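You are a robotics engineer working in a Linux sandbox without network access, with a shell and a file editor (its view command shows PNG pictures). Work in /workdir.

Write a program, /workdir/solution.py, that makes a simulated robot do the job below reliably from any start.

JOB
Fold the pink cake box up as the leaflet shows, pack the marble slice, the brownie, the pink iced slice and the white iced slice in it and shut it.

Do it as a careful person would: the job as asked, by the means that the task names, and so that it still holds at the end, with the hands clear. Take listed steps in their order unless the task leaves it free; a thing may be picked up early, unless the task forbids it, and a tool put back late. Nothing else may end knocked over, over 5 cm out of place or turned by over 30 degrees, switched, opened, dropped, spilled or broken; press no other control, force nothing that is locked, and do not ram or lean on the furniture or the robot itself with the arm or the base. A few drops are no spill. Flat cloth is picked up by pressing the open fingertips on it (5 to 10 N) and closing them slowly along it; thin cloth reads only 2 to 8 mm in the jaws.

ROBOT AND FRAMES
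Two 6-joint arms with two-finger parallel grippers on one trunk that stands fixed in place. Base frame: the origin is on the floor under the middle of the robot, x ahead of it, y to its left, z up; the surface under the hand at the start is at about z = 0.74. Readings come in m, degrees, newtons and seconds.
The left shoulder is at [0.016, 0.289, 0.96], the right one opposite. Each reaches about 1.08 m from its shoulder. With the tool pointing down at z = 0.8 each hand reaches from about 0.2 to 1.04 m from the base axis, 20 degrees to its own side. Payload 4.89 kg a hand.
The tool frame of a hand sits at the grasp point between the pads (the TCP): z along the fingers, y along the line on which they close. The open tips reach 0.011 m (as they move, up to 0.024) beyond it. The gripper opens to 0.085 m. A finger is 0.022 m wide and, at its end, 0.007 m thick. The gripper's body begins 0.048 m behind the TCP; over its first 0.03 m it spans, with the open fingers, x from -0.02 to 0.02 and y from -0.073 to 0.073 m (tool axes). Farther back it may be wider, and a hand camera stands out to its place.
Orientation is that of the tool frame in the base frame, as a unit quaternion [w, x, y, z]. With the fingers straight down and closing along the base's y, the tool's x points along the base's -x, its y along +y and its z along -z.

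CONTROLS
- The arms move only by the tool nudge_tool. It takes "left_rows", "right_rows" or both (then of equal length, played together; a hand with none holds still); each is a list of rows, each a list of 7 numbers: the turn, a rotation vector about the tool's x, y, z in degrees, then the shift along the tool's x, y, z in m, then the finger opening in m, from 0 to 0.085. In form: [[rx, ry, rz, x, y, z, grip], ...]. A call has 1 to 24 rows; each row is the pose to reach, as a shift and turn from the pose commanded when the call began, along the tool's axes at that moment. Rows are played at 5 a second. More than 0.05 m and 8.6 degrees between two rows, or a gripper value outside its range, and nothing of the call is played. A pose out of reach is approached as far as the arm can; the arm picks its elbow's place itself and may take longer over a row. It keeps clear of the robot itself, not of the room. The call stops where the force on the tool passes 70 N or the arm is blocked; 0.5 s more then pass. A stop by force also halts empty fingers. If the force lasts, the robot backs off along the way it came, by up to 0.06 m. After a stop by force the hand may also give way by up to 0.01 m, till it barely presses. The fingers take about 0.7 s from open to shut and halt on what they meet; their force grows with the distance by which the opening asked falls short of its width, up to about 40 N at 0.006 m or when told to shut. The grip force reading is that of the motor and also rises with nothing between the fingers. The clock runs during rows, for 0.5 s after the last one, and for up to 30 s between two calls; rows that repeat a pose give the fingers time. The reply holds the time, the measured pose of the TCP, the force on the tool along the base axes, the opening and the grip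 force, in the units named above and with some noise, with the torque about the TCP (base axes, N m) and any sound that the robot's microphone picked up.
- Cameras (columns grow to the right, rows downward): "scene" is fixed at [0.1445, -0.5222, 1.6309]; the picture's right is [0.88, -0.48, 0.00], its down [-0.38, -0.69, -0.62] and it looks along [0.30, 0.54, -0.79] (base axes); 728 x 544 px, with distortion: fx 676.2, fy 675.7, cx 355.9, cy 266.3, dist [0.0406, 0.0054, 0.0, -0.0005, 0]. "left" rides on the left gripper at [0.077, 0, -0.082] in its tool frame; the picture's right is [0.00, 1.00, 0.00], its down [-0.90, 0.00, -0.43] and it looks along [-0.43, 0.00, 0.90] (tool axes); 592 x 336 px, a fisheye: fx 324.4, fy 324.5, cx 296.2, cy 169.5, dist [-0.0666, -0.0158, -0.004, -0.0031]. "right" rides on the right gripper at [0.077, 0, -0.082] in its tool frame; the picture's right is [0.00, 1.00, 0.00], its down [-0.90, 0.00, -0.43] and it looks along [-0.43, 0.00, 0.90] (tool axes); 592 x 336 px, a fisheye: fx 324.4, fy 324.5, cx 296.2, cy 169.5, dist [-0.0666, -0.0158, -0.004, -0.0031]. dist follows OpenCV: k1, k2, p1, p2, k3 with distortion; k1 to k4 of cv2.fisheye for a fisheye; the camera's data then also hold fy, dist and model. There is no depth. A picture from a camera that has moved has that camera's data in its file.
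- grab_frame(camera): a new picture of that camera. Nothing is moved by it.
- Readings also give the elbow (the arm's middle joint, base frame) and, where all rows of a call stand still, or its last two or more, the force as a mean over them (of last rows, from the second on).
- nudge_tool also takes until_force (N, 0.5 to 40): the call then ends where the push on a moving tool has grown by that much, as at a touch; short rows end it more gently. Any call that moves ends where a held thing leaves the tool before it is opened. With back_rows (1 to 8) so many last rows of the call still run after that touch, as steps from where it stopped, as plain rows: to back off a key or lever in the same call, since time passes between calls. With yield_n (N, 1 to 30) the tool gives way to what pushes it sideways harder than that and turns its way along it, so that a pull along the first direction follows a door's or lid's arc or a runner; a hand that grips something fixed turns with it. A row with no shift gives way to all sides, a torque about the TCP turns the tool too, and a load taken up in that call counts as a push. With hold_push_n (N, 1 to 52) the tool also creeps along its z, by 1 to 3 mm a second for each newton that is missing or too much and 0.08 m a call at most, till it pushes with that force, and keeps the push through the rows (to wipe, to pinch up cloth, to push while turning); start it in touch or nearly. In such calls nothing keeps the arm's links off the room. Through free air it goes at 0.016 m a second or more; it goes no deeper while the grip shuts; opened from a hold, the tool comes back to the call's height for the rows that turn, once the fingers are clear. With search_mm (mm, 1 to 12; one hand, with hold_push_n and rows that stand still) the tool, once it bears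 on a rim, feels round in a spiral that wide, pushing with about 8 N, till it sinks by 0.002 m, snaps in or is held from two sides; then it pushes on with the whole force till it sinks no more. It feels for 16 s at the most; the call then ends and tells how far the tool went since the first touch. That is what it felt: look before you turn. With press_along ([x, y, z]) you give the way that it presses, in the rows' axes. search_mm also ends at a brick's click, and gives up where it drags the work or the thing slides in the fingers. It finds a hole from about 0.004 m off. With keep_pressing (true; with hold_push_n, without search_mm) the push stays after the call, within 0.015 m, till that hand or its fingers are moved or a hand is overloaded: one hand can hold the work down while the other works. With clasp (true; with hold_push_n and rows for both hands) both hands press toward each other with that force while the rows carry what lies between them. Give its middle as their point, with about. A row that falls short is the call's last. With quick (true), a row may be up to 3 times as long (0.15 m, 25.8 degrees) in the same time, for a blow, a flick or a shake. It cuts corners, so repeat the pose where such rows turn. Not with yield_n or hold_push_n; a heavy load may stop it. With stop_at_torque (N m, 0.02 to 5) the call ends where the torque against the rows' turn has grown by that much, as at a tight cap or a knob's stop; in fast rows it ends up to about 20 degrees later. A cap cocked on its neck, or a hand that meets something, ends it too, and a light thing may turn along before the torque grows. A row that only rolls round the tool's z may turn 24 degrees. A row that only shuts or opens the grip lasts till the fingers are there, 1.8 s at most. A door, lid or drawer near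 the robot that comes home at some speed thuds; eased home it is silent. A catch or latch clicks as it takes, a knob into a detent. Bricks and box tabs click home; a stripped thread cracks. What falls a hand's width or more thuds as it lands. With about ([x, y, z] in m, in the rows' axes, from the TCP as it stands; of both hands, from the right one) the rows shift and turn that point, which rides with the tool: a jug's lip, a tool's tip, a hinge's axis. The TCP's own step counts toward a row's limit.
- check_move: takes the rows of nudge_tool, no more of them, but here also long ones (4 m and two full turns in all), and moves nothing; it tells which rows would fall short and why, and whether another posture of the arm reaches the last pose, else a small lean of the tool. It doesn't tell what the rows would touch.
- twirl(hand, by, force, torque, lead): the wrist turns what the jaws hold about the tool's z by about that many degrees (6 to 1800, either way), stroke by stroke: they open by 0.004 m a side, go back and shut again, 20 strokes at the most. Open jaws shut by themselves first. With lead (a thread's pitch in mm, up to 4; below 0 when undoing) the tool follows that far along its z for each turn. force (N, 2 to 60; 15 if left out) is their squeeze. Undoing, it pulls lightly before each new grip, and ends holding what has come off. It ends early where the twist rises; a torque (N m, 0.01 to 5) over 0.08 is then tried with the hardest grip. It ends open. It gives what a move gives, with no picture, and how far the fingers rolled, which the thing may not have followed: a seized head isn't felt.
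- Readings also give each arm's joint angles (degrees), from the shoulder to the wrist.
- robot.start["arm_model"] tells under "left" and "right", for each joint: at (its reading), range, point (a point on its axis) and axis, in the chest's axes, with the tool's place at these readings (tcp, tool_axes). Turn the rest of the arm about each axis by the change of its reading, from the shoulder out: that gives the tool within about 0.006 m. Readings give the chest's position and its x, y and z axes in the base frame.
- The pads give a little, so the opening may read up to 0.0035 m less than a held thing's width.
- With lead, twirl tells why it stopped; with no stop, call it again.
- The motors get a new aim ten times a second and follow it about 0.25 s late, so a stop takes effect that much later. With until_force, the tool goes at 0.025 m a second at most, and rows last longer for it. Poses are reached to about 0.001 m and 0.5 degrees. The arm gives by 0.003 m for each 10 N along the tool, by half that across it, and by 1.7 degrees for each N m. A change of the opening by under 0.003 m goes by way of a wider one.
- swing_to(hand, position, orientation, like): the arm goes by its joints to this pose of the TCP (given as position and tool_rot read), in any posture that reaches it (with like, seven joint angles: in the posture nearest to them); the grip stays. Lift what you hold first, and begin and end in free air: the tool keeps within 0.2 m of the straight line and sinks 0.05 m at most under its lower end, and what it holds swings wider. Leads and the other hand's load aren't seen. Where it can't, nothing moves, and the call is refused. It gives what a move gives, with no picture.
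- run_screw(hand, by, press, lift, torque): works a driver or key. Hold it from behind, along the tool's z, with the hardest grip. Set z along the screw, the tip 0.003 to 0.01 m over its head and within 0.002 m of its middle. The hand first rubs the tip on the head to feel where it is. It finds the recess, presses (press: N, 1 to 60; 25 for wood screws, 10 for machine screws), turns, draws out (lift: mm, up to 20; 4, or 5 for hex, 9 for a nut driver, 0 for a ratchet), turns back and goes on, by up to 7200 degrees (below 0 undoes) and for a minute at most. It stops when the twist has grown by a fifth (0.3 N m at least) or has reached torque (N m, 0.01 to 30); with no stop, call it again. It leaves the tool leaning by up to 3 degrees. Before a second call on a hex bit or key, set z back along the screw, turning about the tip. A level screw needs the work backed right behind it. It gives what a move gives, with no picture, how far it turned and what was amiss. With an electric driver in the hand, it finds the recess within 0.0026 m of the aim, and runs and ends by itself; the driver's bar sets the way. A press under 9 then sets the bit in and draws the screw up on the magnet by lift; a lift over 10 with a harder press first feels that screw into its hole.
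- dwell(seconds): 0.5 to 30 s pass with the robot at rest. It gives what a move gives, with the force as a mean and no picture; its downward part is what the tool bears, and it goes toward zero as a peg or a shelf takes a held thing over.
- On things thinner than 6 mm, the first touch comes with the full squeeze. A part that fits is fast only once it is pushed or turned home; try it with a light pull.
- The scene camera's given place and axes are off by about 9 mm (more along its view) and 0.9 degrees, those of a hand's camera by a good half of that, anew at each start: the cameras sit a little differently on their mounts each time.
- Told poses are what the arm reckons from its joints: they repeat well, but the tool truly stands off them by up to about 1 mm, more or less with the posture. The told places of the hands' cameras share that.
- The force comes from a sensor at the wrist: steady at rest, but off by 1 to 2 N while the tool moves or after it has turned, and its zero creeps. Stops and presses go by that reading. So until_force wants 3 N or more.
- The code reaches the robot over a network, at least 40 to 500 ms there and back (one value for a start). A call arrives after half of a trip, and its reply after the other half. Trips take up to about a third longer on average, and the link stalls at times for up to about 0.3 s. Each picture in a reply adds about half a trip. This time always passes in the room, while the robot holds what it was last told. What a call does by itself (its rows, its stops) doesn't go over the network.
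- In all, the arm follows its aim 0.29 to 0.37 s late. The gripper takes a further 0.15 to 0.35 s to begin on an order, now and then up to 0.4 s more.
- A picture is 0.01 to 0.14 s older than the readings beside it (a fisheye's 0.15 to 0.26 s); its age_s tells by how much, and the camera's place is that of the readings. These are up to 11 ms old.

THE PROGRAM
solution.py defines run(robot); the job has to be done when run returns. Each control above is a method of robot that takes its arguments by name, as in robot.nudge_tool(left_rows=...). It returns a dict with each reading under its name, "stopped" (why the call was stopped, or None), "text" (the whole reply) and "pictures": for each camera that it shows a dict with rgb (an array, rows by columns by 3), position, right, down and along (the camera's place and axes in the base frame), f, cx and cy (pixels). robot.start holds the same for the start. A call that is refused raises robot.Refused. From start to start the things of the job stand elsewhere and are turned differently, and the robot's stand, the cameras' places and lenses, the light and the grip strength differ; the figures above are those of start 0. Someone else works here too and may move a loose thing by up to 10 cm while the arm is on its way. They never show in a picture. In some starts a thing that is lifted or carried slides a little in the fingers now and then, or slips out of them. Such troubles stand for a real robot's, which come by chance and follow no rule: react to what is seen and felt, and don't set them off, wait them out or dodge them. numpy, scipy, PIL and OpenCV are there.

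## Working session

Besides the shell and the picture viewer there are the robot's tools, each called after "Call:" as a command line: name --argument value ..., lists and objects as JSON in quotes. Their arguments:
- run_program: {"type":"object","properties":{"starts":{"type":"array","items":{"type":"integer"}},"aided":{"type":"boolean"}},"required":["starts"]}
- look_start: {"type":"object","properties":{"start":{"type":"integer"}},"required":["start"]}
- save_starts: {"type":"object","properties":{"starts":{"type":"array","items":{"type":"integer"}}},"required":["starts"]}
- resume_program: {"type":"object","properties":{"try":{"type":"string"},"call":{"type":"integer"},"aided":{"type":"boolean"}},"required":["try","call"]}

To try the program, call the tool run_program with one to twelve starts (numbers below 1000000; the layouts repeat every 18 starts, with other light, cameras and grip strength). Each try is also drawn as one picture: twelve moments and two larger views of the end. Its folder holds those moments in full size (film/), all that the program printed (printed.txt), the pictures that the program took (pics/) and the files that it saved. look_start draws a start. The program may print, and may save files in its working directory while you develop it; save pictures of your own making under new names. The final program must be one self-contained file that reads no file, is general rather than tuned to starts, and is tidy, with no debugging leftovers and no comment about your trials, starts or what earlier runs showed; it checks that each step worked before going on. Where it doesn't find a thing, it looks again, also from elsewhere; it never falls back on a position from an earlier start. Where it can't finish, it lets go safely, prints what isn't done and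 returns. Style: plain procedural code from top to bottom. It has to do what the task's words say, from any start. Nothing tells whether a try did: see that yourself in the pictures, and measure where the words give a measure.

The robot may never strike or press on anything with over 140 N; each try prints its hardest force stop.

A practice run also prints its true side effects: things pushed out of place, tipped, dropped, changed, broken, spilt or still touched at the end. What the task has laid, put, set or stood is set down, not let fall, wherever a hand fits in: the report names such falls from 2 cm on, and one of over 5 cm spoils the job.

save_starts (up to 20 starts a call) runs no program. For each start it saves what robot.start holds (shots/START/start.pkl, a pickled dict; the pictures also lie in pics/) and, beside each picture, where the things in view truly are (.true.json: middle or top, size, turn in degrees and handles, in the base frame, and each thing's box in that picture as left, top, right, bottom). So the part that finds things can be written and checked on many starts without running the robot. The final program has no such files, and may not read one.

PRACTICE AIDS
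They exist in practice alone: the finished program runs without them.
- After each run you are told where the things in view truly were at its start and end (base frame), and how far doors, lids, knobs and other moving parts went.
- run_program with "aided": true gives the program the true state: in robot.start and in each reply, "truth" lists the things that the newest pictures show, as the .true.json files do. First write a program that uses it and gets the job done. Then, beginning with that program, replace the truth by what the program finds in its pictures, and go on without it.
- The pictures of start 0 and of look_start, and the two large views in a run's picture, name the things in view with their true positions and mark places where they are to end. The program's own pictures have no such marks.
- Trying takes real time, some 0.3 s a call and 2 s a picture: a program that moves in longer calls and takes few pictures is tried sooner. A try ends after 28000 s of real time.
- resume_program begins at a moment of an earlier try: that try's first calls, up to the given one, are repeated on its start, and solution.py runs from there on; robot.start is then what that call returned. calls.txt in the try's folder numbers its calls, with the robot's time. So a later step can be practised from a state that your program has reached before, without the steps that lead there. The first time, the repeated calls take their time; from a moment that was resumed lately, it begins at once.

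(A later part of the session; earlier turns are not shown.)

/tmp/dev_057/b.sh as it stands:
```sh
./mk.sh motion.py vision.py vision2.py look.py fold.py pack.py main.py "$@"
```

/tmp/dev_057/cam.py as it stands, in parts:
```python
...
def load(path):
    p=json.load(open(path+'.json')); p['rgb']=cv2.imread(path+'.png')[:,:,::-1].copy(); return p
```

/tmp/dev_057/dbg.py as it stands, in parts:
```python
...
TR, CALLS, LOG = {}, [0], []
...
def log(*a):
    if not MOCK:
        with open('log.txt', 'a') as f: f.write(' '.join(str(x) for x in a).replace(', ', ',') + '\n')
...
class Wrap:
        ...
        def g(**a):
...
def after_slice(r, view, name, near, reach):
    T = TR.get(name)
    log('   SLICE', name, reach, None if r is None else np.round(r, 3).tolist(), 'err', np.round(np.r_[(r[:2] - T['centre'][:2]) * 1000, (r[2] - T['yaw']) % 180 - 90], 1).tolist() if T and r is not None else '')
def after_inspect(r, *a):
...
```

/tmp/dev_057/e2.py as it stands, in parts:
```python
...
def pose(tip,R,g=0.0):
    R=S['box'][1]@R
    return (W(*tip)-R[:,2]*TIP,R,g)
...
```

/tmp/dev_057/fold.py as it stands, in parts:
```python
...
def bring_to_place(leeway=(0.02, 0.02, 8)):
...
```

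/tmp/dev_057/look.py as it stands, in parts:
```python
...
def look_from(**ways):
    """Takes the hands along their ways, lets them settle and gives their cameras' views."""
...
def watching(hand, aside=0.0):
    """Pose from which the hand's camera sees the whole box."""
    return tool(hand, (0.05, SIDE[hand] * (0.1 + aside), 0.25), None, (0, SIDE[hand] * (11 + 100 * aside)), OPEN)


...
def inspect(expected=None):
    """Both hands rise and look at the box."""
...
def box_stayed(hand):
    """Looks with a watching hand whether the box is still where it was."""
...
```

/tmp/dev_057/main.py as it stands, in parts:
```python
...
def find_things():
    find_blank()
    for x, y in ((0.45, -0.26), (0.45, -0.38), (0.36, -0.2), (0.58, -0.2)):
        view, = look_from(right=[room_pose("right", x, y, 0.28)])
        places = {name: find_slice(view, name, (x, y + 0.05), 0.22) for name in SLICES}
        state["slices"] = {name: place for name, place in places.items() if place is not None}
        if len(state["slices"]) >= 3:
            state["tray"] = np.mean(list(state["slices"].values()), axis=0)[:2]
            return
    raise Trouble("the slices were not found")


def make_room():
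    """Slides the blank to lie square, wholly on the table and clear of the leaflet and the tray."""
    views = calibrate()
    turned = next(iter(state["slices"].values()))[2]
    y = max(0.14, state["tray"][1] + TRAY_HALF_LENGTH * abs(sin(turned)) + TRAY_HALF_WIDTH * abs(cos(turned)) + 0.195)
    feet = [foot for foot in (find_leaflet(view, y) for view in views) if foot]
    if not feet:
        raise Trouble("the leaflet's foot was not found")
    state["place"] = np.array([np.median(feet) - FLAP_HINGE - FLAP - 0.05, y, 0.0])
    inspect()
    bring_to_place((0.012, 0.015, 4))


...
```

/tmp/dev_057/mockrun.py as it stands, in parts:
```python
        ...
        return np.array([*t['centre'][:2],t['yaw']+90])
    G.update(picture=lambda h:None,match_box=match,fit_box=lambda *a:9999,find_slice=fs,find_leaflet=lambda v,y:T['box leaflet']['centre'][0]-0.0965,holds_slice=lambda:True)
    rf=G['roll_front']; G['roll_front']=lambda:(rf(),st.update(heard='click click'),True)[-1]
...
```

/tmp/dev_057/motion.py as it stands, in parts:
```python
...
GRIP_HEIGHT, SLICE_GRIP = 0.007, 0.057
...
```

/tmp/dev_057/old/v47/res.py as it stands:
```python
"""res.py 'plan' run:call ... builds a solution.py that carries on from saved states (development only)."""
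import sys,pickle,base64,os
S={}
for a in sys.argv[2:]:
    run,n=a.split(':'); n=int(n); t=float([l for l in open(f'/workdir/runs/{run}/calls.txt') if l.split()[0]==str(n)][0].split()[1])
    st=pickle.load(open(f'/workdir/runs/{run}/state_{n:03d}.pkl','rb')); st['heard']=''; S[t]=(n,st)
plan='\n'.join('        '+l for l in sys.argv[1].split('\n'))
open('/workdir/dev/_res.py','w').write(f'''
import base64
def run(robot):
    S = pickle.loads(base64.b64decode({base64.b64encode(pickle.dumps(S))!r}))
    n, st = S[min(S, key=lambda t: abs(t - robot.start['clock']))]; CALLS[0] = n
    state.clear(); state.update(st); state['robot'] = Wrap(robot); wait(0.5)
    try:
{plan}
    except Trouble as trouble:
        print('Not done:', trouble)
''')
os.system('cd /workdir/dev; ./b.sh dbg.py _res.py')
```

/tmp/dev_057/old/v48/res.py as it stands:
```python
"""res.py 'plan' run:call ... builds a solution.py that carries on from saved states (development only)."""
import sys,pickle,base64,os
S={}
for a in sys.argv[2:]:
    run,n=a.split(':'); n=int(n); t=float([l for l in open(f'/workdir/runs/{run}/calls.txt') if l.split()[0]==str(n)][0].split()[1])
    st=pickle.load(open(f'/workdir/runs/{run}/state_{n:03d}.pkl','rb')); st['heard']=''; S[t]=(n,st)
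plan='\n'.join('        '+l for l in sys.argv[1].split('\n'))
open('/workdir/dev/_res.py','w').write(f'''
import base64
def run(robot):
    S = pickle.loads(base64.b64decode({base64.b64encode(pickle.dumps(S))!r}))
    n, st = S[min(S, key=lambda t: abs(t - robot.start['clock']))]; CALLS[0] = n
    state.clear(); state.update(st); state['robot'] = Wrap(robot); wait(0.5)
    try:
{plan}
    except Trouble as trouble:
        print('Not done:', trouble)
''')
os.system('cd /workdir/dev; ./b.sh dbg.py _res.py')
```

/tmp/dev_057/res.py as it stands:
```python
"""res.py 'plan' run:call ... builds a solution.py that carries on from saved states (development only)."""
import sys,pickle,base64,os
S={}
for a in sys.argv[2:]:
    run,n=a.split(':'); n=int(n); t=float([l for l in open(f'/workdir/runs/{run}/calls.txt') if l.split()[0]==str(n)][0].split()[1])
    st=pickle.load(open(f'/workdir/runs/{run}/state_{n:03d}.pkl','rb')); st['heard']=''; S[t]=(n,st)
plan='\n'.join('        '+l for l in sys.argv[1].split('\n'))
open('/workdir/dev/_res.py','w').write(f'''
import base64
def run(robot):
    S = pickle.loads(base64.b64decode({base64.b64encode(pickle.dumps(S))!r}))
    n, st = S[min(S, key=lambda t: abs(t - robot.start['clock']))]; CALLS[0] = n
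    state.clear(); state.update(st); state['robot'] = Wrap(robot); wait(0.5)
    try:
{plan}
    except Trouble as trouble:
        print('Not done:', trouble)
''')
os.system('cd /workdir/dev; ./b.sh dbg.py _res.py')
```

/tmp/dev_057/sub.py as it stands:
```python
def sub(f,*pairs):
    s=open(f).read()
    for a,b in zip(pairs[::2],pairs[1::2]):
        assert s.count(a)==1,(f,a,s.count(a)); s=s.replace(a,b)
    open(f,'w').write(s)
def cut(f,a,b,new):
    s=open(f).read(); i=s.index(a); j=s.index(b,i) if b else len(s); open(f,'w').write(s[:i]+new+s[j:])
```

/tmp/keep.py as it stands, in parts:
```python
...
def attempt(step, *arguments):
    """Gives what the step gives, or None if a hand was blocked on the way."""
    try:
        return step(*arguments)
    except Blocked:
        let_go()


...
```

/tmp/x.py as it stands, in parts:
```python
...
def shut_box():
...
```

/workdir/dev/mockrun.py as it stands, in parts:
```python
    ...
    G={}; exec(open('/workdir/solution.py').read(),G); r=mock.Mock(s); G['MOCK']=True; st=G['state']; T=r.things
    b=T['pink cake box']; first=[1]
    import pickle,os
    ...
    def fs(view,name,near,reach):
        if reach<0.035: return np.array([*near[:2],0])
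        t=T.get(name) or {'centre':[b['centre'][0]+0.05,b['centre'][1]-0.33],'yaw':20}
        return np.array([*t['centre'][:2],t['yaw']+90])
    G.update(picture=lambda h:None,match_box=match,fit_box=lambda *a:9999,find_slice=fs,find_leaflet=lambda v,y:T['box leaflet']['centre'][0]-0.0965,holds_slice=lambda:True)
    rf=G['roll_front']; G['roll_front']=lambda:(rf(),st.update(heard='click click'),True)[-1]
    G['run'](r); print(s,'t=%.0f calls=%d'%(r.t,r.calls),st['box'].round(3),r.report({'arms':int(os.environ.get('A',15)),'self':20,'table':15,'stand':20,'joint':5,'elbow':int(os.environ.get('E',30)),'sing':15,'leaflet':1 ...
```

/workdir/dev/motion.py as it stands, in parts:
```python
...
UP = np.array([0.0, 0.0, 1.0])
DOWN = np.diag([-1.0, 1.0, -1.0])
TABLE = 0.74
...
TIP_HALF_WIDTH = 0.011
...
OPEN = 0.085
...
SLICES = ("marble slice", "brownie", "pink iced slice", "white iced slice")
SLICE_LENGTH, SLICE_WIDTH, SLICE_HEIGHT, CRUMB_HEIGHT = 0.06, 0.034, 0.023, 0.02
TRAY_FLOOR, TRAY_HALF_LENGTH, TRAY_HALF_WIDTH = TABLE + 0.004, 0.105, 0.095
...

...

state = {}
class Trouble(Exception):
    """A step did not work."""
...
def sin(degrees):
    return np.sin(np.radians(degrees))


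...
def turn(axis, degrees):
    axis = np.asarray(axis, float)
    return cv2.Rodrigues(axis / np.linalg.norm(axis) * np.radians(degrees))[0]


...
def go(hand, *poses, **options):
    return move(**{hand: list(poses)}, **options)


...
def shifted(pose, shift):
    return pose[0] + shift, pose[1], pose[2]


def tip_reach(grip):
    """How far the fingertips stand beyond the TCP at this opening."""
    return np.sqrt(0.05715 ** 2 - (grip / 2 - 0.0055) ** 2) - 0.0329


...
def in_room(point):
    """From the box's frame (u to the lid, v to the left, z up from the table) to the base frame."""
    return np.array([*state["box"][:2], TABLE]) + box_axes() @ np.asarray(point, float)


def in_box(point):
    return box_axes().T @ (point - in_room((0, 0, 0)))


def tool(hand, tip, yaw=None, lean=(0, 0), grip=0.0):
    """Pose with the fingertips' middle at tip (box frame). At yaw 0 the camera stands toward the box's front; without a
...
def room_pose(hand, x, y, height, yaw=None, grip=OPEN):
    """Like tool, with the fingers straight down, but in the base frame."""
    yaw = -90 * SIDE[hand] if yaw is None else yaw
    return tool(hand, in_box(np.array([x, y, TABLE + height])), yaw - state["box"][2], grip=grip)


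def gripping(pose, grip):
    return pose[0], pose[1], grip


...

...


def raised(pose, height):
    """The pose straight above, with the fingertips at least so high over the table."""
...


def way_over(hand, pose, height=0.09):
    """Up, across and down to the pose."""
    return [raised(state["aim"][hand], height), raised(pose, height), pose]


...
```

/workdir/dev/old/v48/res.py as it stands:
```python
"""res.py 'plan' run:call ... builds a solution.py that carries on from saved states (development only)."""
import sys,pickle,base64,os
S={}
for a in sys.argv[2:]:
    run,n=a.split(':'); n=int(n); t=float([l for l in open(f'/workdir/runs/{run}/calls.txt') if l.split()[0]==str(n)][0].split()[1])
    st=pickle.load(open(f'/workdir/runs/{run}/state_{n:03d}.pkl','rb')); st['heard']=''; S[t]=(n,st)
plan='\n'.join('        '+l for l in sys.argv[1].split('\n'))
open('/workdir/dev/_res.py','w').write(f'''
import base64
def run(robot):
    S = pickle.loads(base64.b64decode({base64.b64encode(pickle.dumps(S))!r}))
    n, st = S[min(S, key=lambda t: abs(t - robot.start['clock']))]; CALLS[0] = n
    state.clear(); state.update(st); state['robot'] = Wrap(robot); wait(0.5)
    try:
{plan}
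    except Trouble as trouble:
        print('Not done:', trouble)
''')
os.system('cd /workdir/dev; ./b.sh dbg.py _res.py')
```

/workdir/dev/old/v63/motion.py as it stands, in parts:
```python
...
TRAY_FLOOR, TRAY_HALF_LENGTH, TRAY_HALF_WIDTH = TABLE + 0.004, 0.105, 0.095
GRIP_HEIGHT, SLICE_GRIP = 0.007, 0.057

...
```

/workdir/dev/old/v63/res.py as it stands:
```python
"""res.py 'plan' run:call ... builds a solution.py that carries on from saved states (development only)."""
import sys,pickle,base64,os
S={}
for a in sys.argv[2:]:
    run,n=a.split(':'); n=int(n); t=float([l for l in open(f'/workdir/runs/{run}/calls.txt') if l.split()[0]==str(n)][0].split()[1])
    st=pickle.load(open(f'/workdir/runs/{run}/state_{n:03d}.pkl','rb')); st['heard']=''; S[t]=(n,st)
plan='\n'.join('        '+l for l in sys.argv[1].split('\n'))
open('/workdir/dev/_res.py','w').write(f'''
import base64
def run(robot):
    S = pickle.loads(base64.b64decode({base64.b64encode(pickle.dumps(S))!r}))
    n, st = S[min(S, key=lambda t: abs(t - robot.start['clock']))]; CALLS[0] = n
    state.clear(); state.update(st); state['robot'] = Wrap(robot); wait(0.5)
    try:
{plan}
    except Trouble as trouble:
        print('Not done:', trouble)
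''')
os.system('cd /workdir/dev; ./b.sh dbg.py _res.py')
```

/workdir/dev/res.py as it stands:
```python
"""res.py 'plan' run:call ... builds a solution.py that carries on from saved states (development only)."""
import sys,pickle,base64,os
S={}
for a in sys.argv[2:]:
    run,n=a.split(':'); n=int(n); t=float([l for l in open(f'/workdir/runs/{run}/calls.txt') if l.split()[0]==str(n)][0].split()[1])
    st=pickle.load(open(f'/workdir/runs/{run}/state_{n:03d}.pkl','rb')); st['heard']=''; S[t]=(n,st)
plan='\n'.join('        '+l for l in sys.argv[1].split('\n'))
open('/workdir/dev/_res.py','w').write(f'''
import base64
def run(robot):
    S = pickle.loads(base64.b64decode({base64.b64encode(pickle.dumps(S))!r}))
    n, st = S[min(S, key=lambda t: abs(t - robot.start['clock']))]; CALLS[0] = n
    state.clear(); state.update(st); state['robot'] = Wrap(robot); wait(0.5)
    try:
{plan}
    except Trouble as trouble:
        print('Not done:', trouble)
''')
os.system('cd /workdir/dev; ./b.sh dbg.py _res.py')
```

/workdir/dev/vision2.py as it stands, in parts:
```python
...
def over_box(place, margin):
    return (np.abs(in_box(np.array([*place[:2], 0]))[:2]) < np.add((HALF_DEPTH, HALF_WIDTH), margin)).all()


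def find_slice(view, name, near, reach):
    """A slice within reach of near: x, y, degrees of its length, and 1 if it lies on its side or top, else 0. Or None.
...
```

```bash
cd /workdir/dev; grep -n "anything = \|np.maximum(ruddy" vision2.py; cat > pack.py <<'E'


def grasping(place, height, grip=OPEN, lean=0):
    """The right hand over a slice, to close along its length. lean: degrees by which the wrist is away from the camera."""
    rot = turn(UP, (place[2] + 90) % 180) @ DOWN @ turn((0, 1, 0), lean)
    return np.array([*place[:2], TABLE + height]) - rot[:, 2] * tip_reach(grip), rot, grip


def sightings(name):
    """Places where a slice may lie: where it was seen last, then what shows over the tray, over the box and round them."""
    if name in state["slices"]:
        yield state["slices"].pop(name)
    tray, box = state["tray"], state["box"][:2]
    for x, y in (tray, box, (tray + box) / 2, tray - (0, 0.12), tray + (0.12, 0), tray - (0.1, 0), tray):
        view, = look_from(right=way_over("right", room_pose("right", x, y - 0.02, 0.22), 0.22))
        place = find_slice(view, name, (x, y), 0.14)
        if place is not None:
            yield place


def hover_over(name):
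    """Follows a slice until it is seen between the fingers. Gives its place."""
    for place, height in zip(sightings(name), cycle((0.075, 0.1, 0.125))):
        for clearance in (0.19, height, height):
            view, = look_from(right=way_over("right", grasping(place, height), clearance))
            before, place = place, find_slice(view, name, place, 0.04)
            if place is None:
                break
            if np.hypot(*(place - before)[:2]) < 0.01 and abs(sin(place[2] - before[2])) < 0.2:
                return place
    raise Trouble(f"the {name} was not found")


def room_at(points):
    """How far these points lie from the other slices."""
    gaps = [np.abs((points - other[:2]) @ turn(UP, other[2])[:2, :2]) - (SLICE_LENGTH / 2, SLICE_WIDTH / 2)
            for other in state["slices"].values()]
    return min((gap.max(axis=-1).min() for gap in gaps), default=1.0)


def ways_to_grip(place):
    """Spots and openings for taking a slice, by its ends or else by its sides; those with room for the fingers first."""
    def room(way):
        spot, opening = way
        fingers = [(side * (opening / 2 + out), across * TIP_HALF_WIDTH) for side in (-1, 1) for out in (0, 0.01) for across in (-1, 0, 1)]
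        return min(0.003, room_at(spot[:2] + fingers @ turn(UP, spot[2])[:2, :2].T))

    ways = [(place + (*turn(UP, place[2] + spin)[:2, 1] * shift, spin, 0), opening) for spin, shift, opening in GRIPS]
    return sorted(ways, key=room, reverse=True)


def holds_slice():
    width = state["reply"]["right_gripper_width"]
    return state["reply"]["right_grip_force"] > 4 and width > max(0.018, state["aim"]["right"][2])


def pick_slice(spot, opening, lean):
    """Takes hold of a slice and lifts it. Tells whether it is held. Fingers that meet something close just above it."""
    height = TRAY_FLOOR - TABLE + GRIP_HEIGHT
    go("right", grasping(spot, 0.075, opening, lean))
    if not go("right", grasping(spot, height, opening, lean), step=0.006, until_force=6):
        height = tip_height(state["aim"]["right"]) + 0.002
    for size in (SLICE_LENGTH,) if opening > SLICE_LENGTH else (SLICE_WIDTH, SLICE_HEIGHT):
        if height < 0.035 and not holds_slice():
            go("right", *[grasping(spot, height, size - SQUEEZE, lean)] * 4)
    go("right", raised(state["aim"]["right"], OVER_WALL if over_box(spot, 0.05) else OVER_TRAY), step=0.015)
    return holds_slice()


def set_down(pose):
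    """Lowers the held slice toward the pose till it touches, and lets go. Tells whether it was held until then."""
    if holds_slice():
        go("right", raised(pose, 0.042), step=0.02)
    held = holds_slice()
    if held:
        go("right", pose, step=0.003, until_force=4)
        go("right", *[gripping(state["aim"]["right"], pose[2] + 0.008)] * 3)
    go("right", raised(state["aim"]["right"], 0.09), step=0.02)
    return held


def lay_on_tray(name, lean):
    """Lays the held slice on a clear spot of the tray, to be taken up afresh. Leaning tips it on to its next face."""
    spot = max(state["spots"], key=lambda place: room_at(place[:2])).copy()
    grip, height = state["aim"]["right"][2], tip_height(state["aim"]["right"])
    spot[2] = TIPPING_TURN if lean else spot[2] + 90 * (grip < SLICE_WIDTH)
    go("right", grasping(spot, height, grip))
    go("right", grasping(spot, height, grip, lean))
    set_down(grasping(spot, 0, grip, lean))
    state["slices"][name] = spot - (0, 0, 90 * (grip < SLICE_WIDTH), 0)


def place_slice(v):
    """Carries the slice over the wall while the left hand watches the box. Tells whether it was set down on the floor."""
    def over(height, across=v):
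        return tool("right", (0.003, across, height), grip=SLICE_LENGTH - SQUEEZE)

    for aside in (0.14, 0.2, 0.17, 0.14):
        if box_stayed("left"):
            if not over_box(state["aim"]["right"][0], 0.05):
                go("right", over(OVER_TRAY, -0.15), over(OVER_WALL, -0.135))
            go("right", over(OVER_WALL), step=0.03)
            if box_stayed("left"):
                return set_down(over(0.001))
        look_from(left=[watching("left", aside)])
    raise Trouble("the box is out of sight")


def lies_in_box(name, v):
    """Looks whether the slice lies upright in its place on the box's floor."""
    view, = look_from(right=way_over("right", tool("right", (0.003, v + 0.03, 0.12), grip=OPEN)))
    place = find_slice(view, name, in_room((0.003, v, 0)), 0.03)
    if place is None:
        return False
    state["slices"][name] = place
    return over_box(place, -0.02) and np.hypot(*place[:2] - in_room((0.003, v, 0))[:2]) < 0.015 and not place[3]


def pack(name, v):
    """A slice goes into the box only upright and held by the middle of its ends; else it is first laid on the tray."""
    misses = 0
    for _ in range(12):
        bring_to_place()
        go("left", watching("left", 0.14))
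        place = hover_over(name)
        spot, opening = ways_to_grip(place)[misses % len(GRIPS)]
        tipping = place[3] and opening > SLICE_LENGTH
        if not attempt(pick_slice, spot, opening, -15 * tipping):
            misses, state["slices"][name] = misses + 1, place
            if misses > 2 and over_box(place, -0.015):
                return
        elif place[3] or not np.array_equal(spot, place):
            misses = 0
            attempt(lay_on_tray, name, 55 * tipping)
        elif attempt(place_slice, v) and lies_in_box(name, v):
            return
    raise Trouble(f"the {name} is not in the box")
E
python3 - <<'E'
from sub import *
sub('motion.py','GRIP_HEIGHT, SLICE_GRIP = 0.007, 0.057','''GRIP_HEIGHT, SQUEEZE, OVER_TRAY, OVER_WALL, TIPPING_TURN = 0.004, 0.003, 0.053, 0.08, 110

# Ways to grip a slice: the turn from its length, the shift from its middle and the opening.
GRIPS = ((0, 0, 0.08), (0, 0, 0.07), (90, 0, 0.05), (0, 0.01, 0.07), (0, -0.01, 0.07), (90, 0.016, 0.05), (90, -0.016, 0.05))''',
'''def raised(pose, height):
    """The pose straight above, with the fingertips at least so high over the table."""
    tip = pose[0][2] + pose[1][2, 2] * tip_reach(pose[2])
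    return shifted(pose, UP * max(0.0, TABLE + height - tip))''','''def tip_height(pose):
    return pose[0][2] + pose[1][2, 2] * tip_reach(pose[2]) - TABLE


def raised(pose, height):
    """The pose straight above, with the fingertips at least so high over the table."""
    return shifted(pose, UP * max(0.0, height - tip_height(pose)))''')
sub('main.py','''-UP * (state["aim"]["right"][0][2] - TABLE - tip_reach(SLICE_GRIP))))''','''-UP * tip_height(state["aim"]["right"])))''',
'''            state["tray"] = np.mean(list(state["slices"].values()), axis=0)[:2]
''','''            state["spots"] = list(state["slices"].values())
            state["tray"] = np.mean(state["spots"], axis=0)[:2]
''','next(iter(state["slices"].values()))[2]','state["spots"][0][2]')
sub('dbg.py',"np.round(r, 3).tolist(), 'err'","np.round(r, 3).tolist(), 'err'")
s=open('mockrun.py').read()
s=s.replace("return np.array([*near[:2],0])","return np.array([*near[:2],0,0])").replace("return np.array([*t['centre'][:2],t['yaw']+90])","""if reach==0.04 and os.environ.get('TUM'):
            CNT[name]=CNT.get(name,0)+1; return np.array([*near[:3],CNT[name]==1])
        return np.array([*t['centre'][:2],t['yaw']+90,0])""").replace("first=[1]","first=[1]; CNT={}").replace("    G['run'](r);","    G['TIPPING_TURN']=float(os.environ.get('TUM') or 110); G['run'](r);")
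open('mockrun.py','w').write(s)
E
./b.sh dbg.py; (TUM=110 python3 mockrun.py 0 2 5 7 9 12 | cut -c1-700 > /tmp/a.txt &  TUM=70 python3 mockrun.py 0 2 5 7 9 12 | cut -c1-700 >/tmp/b.txt; wait); cat /tmp/a.txt; echo; cat /tmp/b.txt
```

```text
24:    anything = np.ones_like(red)
28:            "white iced slice": (above((blue - 2 * np.maximum(ruddy, 0)) / brightest, -0.2, 0.8), sponge, anything)}[name]
Traceback (most recent call last):
  File "<stdin>", line 16, in <module>
  File "/workdir/dev/sub.py", line 4, in sub
    assert s.count(a)==1,(f,a,s.count(a)); s=s.replace(a,b)
           ^^^^^^^^^^^^^
AssertionError: ('main.py', '-UP * (state["aim"]["right"][0][2] - TABLE - tip_reach(SLICE_GRIP))))', 0)
Traceback (most recent call last):
  File "/workdir/dev/mockrun.py", line 19, in <module>
    G['run'](r); print(s,'t=%.0f calls=%d'%(r.t,r.calls),st['box'].round(3),r.report({'arms':int(os.environ.get('A',15)),'self':20,'table':15,'stand':20,'joint':5,'elbow':int(os.environ.get('E',30)),'sing':15,'leaflet':15,'reach':-1,'box':5}).replace('[fold_front/latch_front: arms 12 (link-10.005/knob)] [latch_front/press_down: arms 12 (link-10.005/knob)]','').replace('[shut_box/shut_lid: arms 11 (link-1-0.005/link10.005)]',''),flush=True)
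    ~~~~~~~~^^^
  File "<string>", line 1271, in run
  File "<string>", line 1185, in run
  File "<string>", line 1130, in make_room
  File "<string>", line 652, in bring_to_place
NameError: name 'attempt' is not defined
Traceback (most recent call last):
  File "/workdir/dev/mockrun.py", line 19, in <module>
    G['run'](r); print(s,'t=%.0f calls=%d'%(r.t,r.calls),st['box'].round(3),r.report({'arms':int(os.environ.get('A',15)),'self':20,'table':15,'stand':20,'joint':5,'elbow':int(os.environ.get('E',30)),'sing':15,'leaflet':15,'reach':-1,'box':5}).replace('[fold_front/latch_front: arms 12 (link-10.005/knob)] [latch_front/press_down: arms 12 (link-10.005/knob)]','').replace('[shut_box/shut_lid: arms 11 (link-1-0.005/link10.005)]',''),flush=True)
    ~~~~~~~~^^^
  File "<string>", line 1271, in run
  File "<string>", line 1185, in run
  File "<string>", line 1130, in make_room
  File "<string>", line 652, in bring_to_place
NameError: name 'attempt' is not defined
```

```bash
cd /workdir/dev; python3 - <<'E'
from sub import *
o=open('old/v63/pack.py').read(); tail=o[o.index('\n\ndef let_go'):]
open('main.py','w').write(tail+open('old/v63/main.py').read())
sub('main.py','''-UP * (state["aim"]["right"][0][2] - TABLE - tip_reach(SLICE_GRIP))))''','''-UP * tip_height(state["aim"]["right"])))''',
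'''            state["tray"] = np.mean(list(state["slices"].values()), axis=0)[:2]
''','''            state["spots"] = list(state["slices"].values())
            state["tray"] = np.mean(state["spots"], axis=0)[:2]
''','next(iter(state["slices"].values()))[2]','state["spots"][0][2]')
s=open('mockrun.py').read()
s=s.replace("return np.array([*near[:2],0])","return np.array([*near[:2],0,0])").replace("return np.array([*t['centre'][:2],t['yaw']+90])","""if reach==0.04 and os.environ.get('TUM'):
            CNT[name]=CNT.get(name,0)+1; return np.array([*near[:3],CNT[name]==1])
        return np.array([*t['centre'][:2],t['yaw']+90,0])""").replace("first=[1]","first=[1]; CNT={}").replace("    G['run'](r);","    G['TIPPING_TURN']=float(os.environ.get('TUM') or 110); G['run'](r);")
open('mockrun.py','w').write(s)
E
grep -c "def tip_height" motion.py; ./b.sh dbg.py; (TUM=110 python3 mockrun.py 0 2 5 7 9 12 2>&1 | cut -c1-600 > /tmp/a.txt &  TUM=70 python3 mockrun.py 0 2 5 7 9 12 2>&1 | cut -c1-600 >/tmp/b.txt; wait); cat /tmp/a.txt; echo; cat /tmp/b.txt
```

```text
1
Traceback (most recent call last):
  File "/workdir/dev/mockrun.py", line 21, in <module>
    G['TIPPING_TURN']=float(os.environ.get('TUM') or 110); G['run'](r); print(s,'t=%.0f calls=%d'%(r.t,r.calls),st['box'].round(3),r.report({'arms':int(os.environ.get('A',15)),'self':20,'table':15,'stand':20,'joint':5,'elbow':int(os.environ.get('E',30)),'sing':15,'leaflet':15,'reach':-1,'box':5}).replace('[fold_front/latch_front: arms 12 (link-10.005/knob)] [latch_front/press_down: arms 12 (link-10.005/knob)]','').replace('[shut_box/shut_lid: arms 11 (link-1-0.005/link10.005)]',''),flush=True)
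                                                           ~~~~~~~~^^^
  File "<string>", line 1290, in run
  File "<string>", line 1204, in run
  File "<string>", line 1185, in pack_box
  File "<string>", line 1087, in pack
  File "<string>", line 1106, in attempt
  File "<string>", line 1042, in lay_on_tray
  File "<string>", line 1030, in set_down
  File "<string>", line 143, in go
  File "<string>", line 116, in move
  File "<string>", line 1248, in g
  File "/workdir/dev/mock.py", line 106, in nudge_tool
    assert 0<=r[i][6]<=0.085
           ^^^^^^^^^^^^^^^^^
AssertionError

Traceback (most recent call last):
  File "/workdir/dev/mockrun.py", line 21, in <module>
    G['TIPPING_TURN']=float(os.environ.get('TUM') or 110); G['run'](r); print(s,'t=%.0f calls=%d'%(r.t,r.calls),st['box'].round(3),r.report({'arms':int(os.environ.get('A',15)),'self':20,'table':15,'stand':20,'joint':5,'elbow':int(os.environ.get('E',30)),'sing':15,'leaflet':15,'reach':-1,'box':5}).replace('[fold_front/latch_front: arms 12 (link-10.005/knob)] [latch_front/press_down: arms 12 (link-10.005/knob)]','').replace('[shut_box/shut_lid: arms 11 (link-1-0.005/link10.005)]',''),flush=True)
                                                           ~~~~~~~~^^^
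  File "<string>", line 1290, in run
  File "<string>", line 1204, in run
  File "<string>", line 1185, in pack_box
  File "<string>", line 1087, in pack
  File "<string>", line 1106, in attempt
  File "<string>", line 1042, in lay_on_tray
  File "<string>", line 1030, in set_down
  File "<string>", line 143, in go
  File "<string>", line 116, in move
  File "<string>", line 1248, in g
  File "/workdir/dev/mock.py", line 106, in nudge_tool
    assert 0<=r[i][6]<=0.085
           ^^^^^^^^^^^^^^^^^
AssertionError
```

```bash
cd /workdir/dev; python3 - <<'E'
from sub import *
sub('pack.py','''    width = state["reply"]["right_gripper_width"]
    return state["reply"]["right_grip_force"] > 4 and width > max(0.018, state["aim"]["right"][2])''','''    force, width = state["reply"]["right_grip_force"], state["reply"]["right_gripper_width"]
    return force > 4 and max(0.018, state["aim"]["right"][2]) < width < SLICE_LENGTH + 0.008''')
sub('mockrun.py','holds_slice=lambda:True',"holds_slice=lambda:0.018<st['aim']['right'][2]<0.058")
E
./b.sh dbg.py; (TUM=110 python3 mockrun.py 0 2 5 7 9 12 2>&1 | tail -6 | cut -c1-600 > /tmp/a.txt &  TUM=70 python3 mockrun.py 0 2 5 7 9 12 2>&1 | tail -6 | cut -c1-600 >/tmp/b.txt; wait); cat /tmp/a.txt; echo; cat /tmp/b.txt
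```

```text
Stopped: the marble slice is not in the box. Not done: pack the slices, shut the box.
7 t=563 calls=255 [0.42 0.14 0.  ] 
Stopped: the marble slice is not in the box. Not done: pack the slices, shut the box.
9 t=566 calls=255 [0.42 0.23 0.  ] 
Stopped: the marble slice is not in the box. Not done: pack the slices, shut the box.
12 t=565 calls=255 [0.42 0.14 0.  ]  [pack/pick_slice: joint 1 (right7)]

Stopped: the marble slice is not in the box. Not done: pack the slices, shut the box.
7 t=563 calls=255 [0.42 0.14 0.  ] 
Stopped: the marble slice is not in the box. Not done: pack the slices, shut the box.
9 t=566 calls=255 [0.42 0.23 0.  ] 
Stopped: the marble slice is not in the box. Not done: pack the slices, shut the box.
12 t=565 calls=255 [0.42 0.14 0.  ]  [pack/pick_slice: joint 1 (right7)]
```

```bash
cd /workdir/dev; sed -n 1,125p mock.py | grep -n -i "until\|range\|stopped" ; python3 - <<'E'
import pickle
s=pickle.load(open('/workdir/shots/1001/start.pkl','rb'))
for j in s['arm_model']['right']['joints'] if 'joints' in s['arm_model']['right'] else [s['arm_model']['right']]: print(str(j)[:900])
E
```

```text
7:    for i in range(7):
17:    q=np.array(q,float);rg=np.array(m['range'])
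18:    for it in range(30):
64:    def reply(s,stopped):
65:        r={'stopped':stopped,'text':'click','clock':s.t,'pictures':{},'truth':list(s.things.values())}
69:        if stopped is None and s.calls==0: r.pop('pictures')
85:            rg=np.array(s.m[h]['range'])[IDX];q=s.q[h][IDX];mg=np.minimum(q-rg[:,0],rg[:,1]-q);s.rec('joint',mg.min(),h+str(IDX[mg.argmin()]+1))
97:    def nudge_tool(s,left_rows=None,right_rows=None,until_force=None,quick=False,**k):
100:        if until_force: n=max(1,int(n*0.65));stop='the force on the tool changed by as much as was asked'
101:        for i in range(n):
{'at': [7.72, -0.84, 0.0, 103.12, 102.28, 89.98, 7.76], 'range': [[-170.0, 170.0], [-95.0, 112.0], [0.0, 0.0], [2.0, 164.0], [-66.0, 273.0], [-170.0, 170.0], [-175.0, 175.0]], 'point': [[0.06, -0.42, 0.0], [0.0415, -0.2833, 0.0], [0.0415, -0.2833, 0.0], [0.0529, -0.4139, 0.425], [0.4325, -0.3624, 0.3415], [0.4154, -0.2366, 0.3415], [0.5145, -0.2231, 0.2415]], 'axis': [[0.0, 0.0, 1.0], [-0.1344, 0.9909, 0.0], [0.0, 0.0, 0.0], [-0.1344, 0.9909, 0.0], [0.1344, -0.9909, 0.0], [-0.9909, -0.1344, 0.0001], [-0.0002, 0.0003, -1.0]], 'slides': [False, False, False, False, False, False, False], 'tcp': [0.5144, -0.2231, 0.0995], 'tool_axes': [[-1.0, 0.0007, 0.0002], [0.0007, 1.0, 0.0003], [-0.0002, 0.0003, -1.0]]}
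```

```bash
cd /workdir/dev; python3 - <<'E'
from sub import *
sub('pack.py','(place[2] + 90) % 180)','(place[2] + 105) % 180 - 15)')
sub('mock.py',"n=max(1,int(n*0.65))","n=max(1,int(n*0.65)) if 'peel' in s.tag else n")
E
./b.sh dbg.py; (TUM=110 python3 mockrun.py 0 2 5 7 9 12 2>&1 | tail -6 | cut -c1-600 > /tmp/a.txt &  TUM=55 python3 mockrun.py 0 2 5 7 9 12 2>&1 | tail -6 | cut -c1-600 >/tmp/b.txt; wait); cat /tmp/a.txt; echo; cat /tmp/b.txt
```

```text
0 t=667 calls=286 [0.42 0.14 0.  ]  [lay_on_tray/set_down: table 12 (rightlink-1-0.005)] 
2 t=656 calls=286 [0.42 0.14 0.  ]  [lay_on_tray/set_down: table 12 (rightlink1-0.005)] 
5 t=647 calls=280 [0.426 0.183 0.   ]  [lay_on_tray/set_down: table 12 (rightlink1-0.005)] 
7 t=657 calls=286 [0.42 0.14 0.  ]  [lay_on_tray/set_down: table 12 (rightlink1-0.005)] 
9 t=670 calls=286 [0.42 0.23 0.  ]  [lay_on_tray/set_down: table 12 (rightlink1-0.005)] 
12 t=663 calls=286 [0.42 0.14 0.  ]  [lay_on_tray/set_down: table 12 (rightlink-1-0.005)] 

0 t=656 calls=286 [0.42 0.14 0.  ]  [lay_on_tray/set_down: table 12 (rightlink-1-0.005), stand -14 (right)] 
2 t=665 calls=286 [0.42 0.14 0.  ]  [lay_on_tray/set_down: table 12 (rightlink-1-0.005), stand 10 (right)] 
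5 t=648 calls=280 [0.426 0.183 0.   ]  [lay_on_tray/set_down: table 12 (rightlink-1-0.005), stand 7 (right)] 
7 t=666 calls=286 [0.42 0.14 0.  ]  [lay_on_tray/set_down: table 12 (rightlink-1-0.005), stand 0 (right)] 
9 t=657 calls=286 [0.42 0.23 0.  ]  [lay_on_tray/set_down: table 12 (rightlink-1-0.005)] 
12 t=660 calls=286 [0.42 0.14 0.  ]  [lay_on_tray/set_down: table 12 (rightlink-1-0.005), stand 11 (right)] 
```

```bash
cd /workdir/dev; cat > inj.txt <<'E'
state['slices'] = {k: np.r_[p[:3], 0] for k, p in state['slices'].items()}; state['spots'] = list(state['slices'].values())
rng = np.random.default_rng(n + SEED)
for name, v in zip(SLICES, (0.0645, 0.0215, -0.0215, -0.0645)):
    bring_to_place(); go('left', watching('left', 0.14))
    place = hover_over(name); pick_slice(place, 0.08, 0)
    rest = [p for k, p in state['slices'].items() if not over_box(p, 0)]
    mode = rng.choice(MODES if rest else [m for m in MODES if m not in ('on', 'end', 'side')])
    other = rest[rng.integers(len(rest))] if rest else place; height = OVER_TRAY
    rel = lambda o, a, b, c=0: o + (*turn(UP, o[2])[:2, :2] @ (a, b), c, 0)
    inward = lambda o, k: np.sign((turn(UP, o[2])[:2, :2].T @ (state['tray'] - o[:2]))[k])
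    if mode == 'on': to = rel(other, rng.uniform(-.02, .02), inward(other, 1) * rng.uniform(.02, .03), rng.normal() * 10)
    elif mode == 'end': to = rel(other, inward(other, 0) * rng.uniform(.063, .07), rng.uniform(-.01, .01), rng.normal() * 4); height = 0.035
    elif mode == 'side': to = rel(other, rng.uniform(-.03, .03), inward(other, 1) * .038, rng.normal() * 3); height = 0.035
    elif mode == 'rim': to = rel(place, 0, -inward(place, 1) * rng.uniform(.04, .065), rng.normal() * 15)
    elif mode == 'table': to = np.array([*in_room((0.003, -0.14, 0))[:2], state['box'][2], 0])
    else:
        go('right', tool('right', (0.003, -0.15, OVER_TRAY), grip=0.057), tool('right', (0.003, -0.135, OVER_WALL), grip=0.057))
        to = np.array([*in_room((0.003, rng.uniform(-0.105, -0.085) if mode == 'wall' else rng.uniform(-0.07, v + 0.03 * (v < 0.05)), 0))[:2], state['box'][2], 0]); height = OVER_WALL
    go('right', grasping(to, max(height, OVER_TRAY), 0.057), grasping(to, height, 0.057)); go('right', *[gripping(state['aim']['right'], 0.075)] * 3)
    log('DROP', name, mode)
    pack(name, v)
    log('PACKED', name, np.round(in_box(np.array(TR[name]['centre'])) * 1000).tolist(), 'tilt', TR[name]['tilt'])
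inspect(); shut_box()
E
cat > pk.sh <<'E'
#!/bin/bash
for d in "$@"; do echo "== $d $(tail -1 ../runs/$d/printed.txt 2>/dev/null | cut -c1-200)"; python3 - "$d" <<'P'
import sys,re
out='';T={};cur=None;on=False
for l in open(f'/workdir/runs/{sys.argv[1]}/log.txt'):
    w=l.split()
    for a,c,y,t in re.findall(r' (ms|brownie|pis|wis)=(\[.*?\])/(-?\d+)/t(\d+)',l): T[a[0]]=(eval(c),t)
    if w[0]=='DROP': out+=f'\n {w[1][0]} {w[-1]}:'; on=True
    elif w[0]=='PACKED': out+=' => '+' '.join(w[-3:]); on=False
    elif w[0]=='SLICE' and (on or 'DROP' not in out and 'reach' ):
        k=w[1][0]; r=re.search(r'(0\.\d+) (None|\[.*?\])',l); e=re.search(r'err (\[.*?\])',l)
        if r[1] in('0.04','0.03') or r[2]=='None' and r[1]!='0.22': out+=f' {n}'+{'0.04':'h','0.03':'b','0.14':'s'}[r[1]]+('-' if r[2]=='None' else f"{eval(r[2])[3]:.0f}"+(f"(t{T[k][1]} z{T[k][0][2]} e{(eval(e[1])[0]**2+eval(e[1])[1]**2)**.5:.0f})" if e and k in T else ''))
    elif w[0].isdigit():
        n=w[0]; f=w[1].split('/')[-1]
        if on or 'DROP' not in out:
            if 'STOP' in l and not(f=='set_down' and 'as much' in l): out+=f" [{n} {f} {re.search(r'STOP.(.{30})',l)[1][8:]} z{re.search(r'R.*?,.*?,(.*?)]',l)[1] if ' R[' in l else ''}]"
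            if f!=cur and f in('pick_slice','lay_on_tray','place_slice'): out+=' '+{'pick_slice':'P'+re.search(r' g(\d+)',l)[1] if ' g' in l else 'P','lay_on_tray':'LAY','place_slice':'PLACE'}[f]
            if f not in('box_stayed','set_down'): cur=f
print(out)
P
done
E
chmod +x pk.sh; python3 res.py "SEED=1; MODES=['on','on','end','side','rim','table','wall','box']
$(cat inj.txt)" 057_start31:210 056_start30:219 057_start29:213 057_start34:219 057_start36:209 057_start37:201 057_start38:208
```

```text
(no output)
```

Call:
resume_program --try "057_start31" --call 210 --aided true

```text
start 31: the program ran to its end; ended at 861 s after 255 calls; force stops 0; side effects: none; picture: runs/064_start31/film.png
truly, at the start (base frame, m): pink cake box middle [0.45, 0.186, 0.741], turned -93.0 degrees; marble slice middle [0.475, -0.18, 0.755], turned -12.0 degrees; pink cake box inside top [0.451, 0.185, 0.742], turned -93.0 degrees; brownie middle [0.558, -0.197, 0.755], turned -12.0 degrees; pink iced slice middle [0.578, -0.099, 0.755], turned -12.0 degrees; white iced slice middle [0.496, -0.082, 0.755], turned -12.0 degrees; pink cake box lid flap middle [0.71, 0.172, 0.741], turned to -0.0 degrees (shut 90.0, open 0.0); pink cake box lid middle [0.628, 0.176, 0.741], turned to -0.0 degrees (shut 90.0, open 0.0); pink cake box left lid wing middle [0.637, 0.288, 0.741], turned to 0.0 degrees (shut 90.0, open 0.0); pink cake box back wall middle [0.541, 0.181, 0.741], turned to -0.0 degrees (shut 90.0, open 0.0); pink cake box right lid wing middle [0.625, 0.064, 0.741], turned to 0.0 degrees (shut 90.0, open 0.0); pink cake box left back ear middle [0.546, 0.302, 0.741], turned to 0.0 degrees (shut 90.0, open 0.0); cake finger tray middle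 [0.527, -0.14, 0.745], turned -12.0 degrees; pink cake box right back ear middle [0.533, 0.059, 0.741], turned to 0.0 degrees (shut 90.0, open 0.0); box leaflet middle [0.961, 0.283, 0.873], turned -89.0 degrees; pink cake box left side middle [0.457, 0.307, 0.741], turned to -0.0 degrees (shut 90.0, open 0.0)
truly, at the end (base frame, m): pink cake box right lid wing middle [0.422, 0.095, 0.773], turned to 94.6 degrees (shut 90.0, open 0.0); pink cake box left lid wing middle [0.422, 0.278, 0.773], turned to 93.8 degrees (shut 90.0, open 0.0); pink cake box lid middle [0.425, 0.186, 0.792], turned to 92.8 degrees (shut 90.0, open 0.0); pink cake box right side middle [0.42, 0.09, 0.767], turned to 89.5 degrees (shut 90.0, open 0.0); pink cake box left side middle [0.419, 0.283, 0.767], turned to 89.4 degrees (shut 90.0, open 0.0); pink cake box back wall middle [0.485, 0.187, 0.767], turned to 87.7 degrees (shut 90.0, open 0.0); pink cake box wall top middle [0.357, 0.186, 0.793], turned to 83.9 degrees (shut 90.0, open 0.0); pink cake box lid flap middle [0.363, 0.186, 0.77], turned to 87.1 degrees (shut 90.0, open 0.0); pink cake box inner wall middle [0.36, 0.186, 0.768], turned to 95.3 degrees (shut 90.0, open 0.0); pink cake box front wall middle [0.354, 0.186, 0.767], turned to 89.5 degrees (shut 90.0, open 0.0); cake finger tray middle [0.527, -0.14, 0.745], turned -12.0 degrees
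truly, parts that move: pink cake box lid flap turns from 90 (shut) to 0 (open) degrees: -0 at the start, -0.1 to 124 on the way, 87.1 at the end; pink cake box lid turns from 90 (shut) to 0 (open) degrees: -0 at the start, -0.9 to 93.2 on the way, 92.8 at the end; pink cake box left lid wing turns from 90 (shut) to 0 (open) degrees: 0 at the start, 0 to 160.8 on the way, 93.8 at the end; pink cake box back wall turns from 90 (shut) to 0 (open) degrees: -0 at the start, -2.4 to 87.7 on the way, 87.7 at the end; pink cake box right lid wing turns from 90 (shut) to 0 (open) degrees: 0 at the start, 0 to 162 on the way, 94.6 at the end; pink cake box left back ear turns from 90 (shut) to 0 (open) degrees: 0 at the start, -9.2 to 156.4 on the way, 89.5 at the end; pink cake box right back ear turns from 90 (shut) to 0 (open) degrees: 0 at the start, -7.6 to 153.4 on the way, 89.5 at the end; pink cake box left side turns from 90 (shut) to 0 (open) degrees: -0 at the start, -0 to 142.2 on the way, 89.4 at the end
```

```bash
cd /workdir/dev; ./pk.sh 064_start31
```

```text
== 064_start31 
 215h0(t0 z15 e1) 218h0(t0 z15 e1) P80
 m on: 231h1(t90 z21 e2) 234h0(t90 z21 e6) P70 LAY 248h1(t90 z21 e1) P80 LAY 262h0(t0 z15 e1) 265h0(t0 z15 e1) P80 PLACE 280b0(t0 z13 e2) => [4.0,64.0,13.0] tilt 0 284h0(t0 z15 e1) P80
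 b rim: 297h0(t0 z11 e4) 300h0(t0 z11 e3) P80 PLACE 315b0(t0 z13 e2) => [4.0,25.0,13.0] tilt 0 319h0(t0 z15 e1) 322h0(t0 z15 e1) P80
 p box: 333s- 339h0(t0 z13 e2) P80 [341 pick_slice  the force on the tool z11.8] PLACE 353b0(t0 z13 e2) => [2.0,-24.0,13.0] tilt 0 357h0(t0 z15 e1) 360h0(t0 z15 e1) P80
 w wall: 371s- 377h1(t89 z19 e1) P80 [379 pick_slice  the force on the tool z18.8] LAY 391h1(t180 z15 e1) P80 LAY 405h1(t89 z21 e3) 408h1(t89 z21 e3) P80 LAY 422h0(t0 z15 e1) 425h0(t0 z15 e1) P80 PLACE 440b0(t0 z13 e2) => [3.0,-65.0,13.0] tilt 0
```

Call:
resume_program --try "056_start30" --call 219 --aided true

```text
start 30: the program ran to its end; ended at 453 s after 37 calls; force stops 0; side effects: bx marble was dropped, not set down; picture: runs/065_start30/film.png
truly, at the start (base frame, m): pink cake box middle [0.431, 0.223, 0.741], turned -107.0 degrees; marble slice middle [0.477, -0.259, 0.755], turned 88.0 degrees; pink cake box inside top [0.432, 0.223, 0.742], turned -107.0 degrees; brownie middle [0.479, -0.175, 0.755], turned 88.0 degrees; pink iced slice middle [0.379, -0.172, 0.755], turned 88.0 degrees; white iced slice middle [0.377, -0.256, 0.755], turned 88.0 degrees; pink cake box lid flap middle [0.681, 0.149, 0.741], turned to -0.0 degrees (shut 90.0, open 0.0); pink cake box lid middle [0.601, 0.173, 0.741], turned to 0.0 degrees (shut 90.0, open 0.0); pink cake box right lid wing middle [0.573, 0.064, 0.741], turned to 0.0 degrees (shut 90.0, open 0.0); pink cake box back wall middle [0.518, 0.198, 0.741], turned to -0.0 degrees (shut 90.0, open 0.0); pink cake box left lid wing middle [0.637, 0.279, 0.741], turned to 0.0 degrees (shut 90.0, open 0.0); box leaflet middle [0.9, 0.174, 0.873], turned -92.0 degrees; pink cake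 box right back ear middle [0.483, 0.081, 0.741], turned to 0.0 degrees (shut 90.0, open 0.0); pink cake box left back ear middle [0.552, 0.314, 0.741], turned to 0.0 degrees (shut 90.0, open 0.0); pink cake box right side middle [0.396, 0.106, 0.741], turned to -0.0 degrees (shut 90.0, open 0.0); churn bridge middle [0.581, -0.715, 0.793], turned -90.0 degrees
truly, at the end (base frame, m): pink cake box middle [0.42, 0.14, 0.741], turned -91.0 degrees; marble slice middle [0.336, -0.01, 0.751], turned 94.0 degrees; pink cake box inside top [0.421, 0.14, 0.742], turned -91.0 degrees; brownie middle [0.479, -0.175, 0.755], turned 88.0 degrees; pink iced slice middle [0.379, -0.172, 0.755], turned 88.0 degrees; white iced slice middle [0.377, -0.256, 0.755], turned 88.0 degrees; cake finger tray middle [0.428, -0.215, 0.745], turned 88.0 degrees; pink cake box left lid wing middle [0.564, 0.23, 0.829], turned to 93.3 degrees (shut 90.0, open 0.0); pink cake box left side middle [0.421, 0.237, 0.767], turned to 89.1 degrees (shut 90.0, open 0.0); pink cake box left back ear middle [0.483, 0.208, 0.767], turned to 89.5 degrees (shut 90.0, open 0.0); pink cake box left front ear middle [0.358, 0.208, 0.767], turned to 89.6 degrees (shut 90.0, open 0.0); pink cake box lid flap middle [0.614, 0.138, 0.87], turned to 69.2 degrees (shut 90.0, open 0.0); pink cake box lid middle [0.573, 0.138, 0.811], turned to 0.2 degrees (shut 90.0, open 0.0); pink cake box wall top middle [0.357, 0.141, 0.793], turned to 84.0 degrees (shut 90.0, open 0.0); pink cake box right lid wing middle [0.563, 0.048, 0.829], turned to 94.8 degrees (shut 90.0, open 0.0); pink cake box right side middle [0.419, 0.044, 0.767], turned to 89.1 degrees (shut 90.0, open 0.0)
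truly, parts that move: pink cake box lid flap turns from 90 (shut) to 0 (open) degrees: -0 at the start, -0.3 to 124.2 on the way, 69.2 at the end; pink cake box lid turns from 90 (shut) to 0 (open) degrees: 0 at the start, -0.9 to 11 on the way, 0.2 at the end; pink cake box right lid wing turns from 90 (shut) to 0 (open) degrees: 0 at the start, 0 to 161.9 on the way, 94.8 at the end; pink cake box back wall turns from 90 (shut) to 0 (open) degrees: -0 at the start, -2.4 to 39.4 on the way, 38.2 at the end; pink cake box left lid wing turns from 90 (shut) to 0 (open) degrees: 0 at the start, 0 to 159.3 on the way, 93.3 at the end; pink cake box right back ear turns from 90 (shut) to 0 (open) degrees: 0 at the start, -7.1 to 154.7 on the way, 87.7 at the end; pink cake box left back ear turns from 90 (shut) to 0 (open) degrees: 0 at the start, -10 to 156.6 on the way, 89.5 at the end; pink cake box right side turns from 90 (shut) to 0 (open) degrees: -0 at the start, -0 to 141.1 on the way, 89.1 at the end
Not done: the marble slice was not found
```

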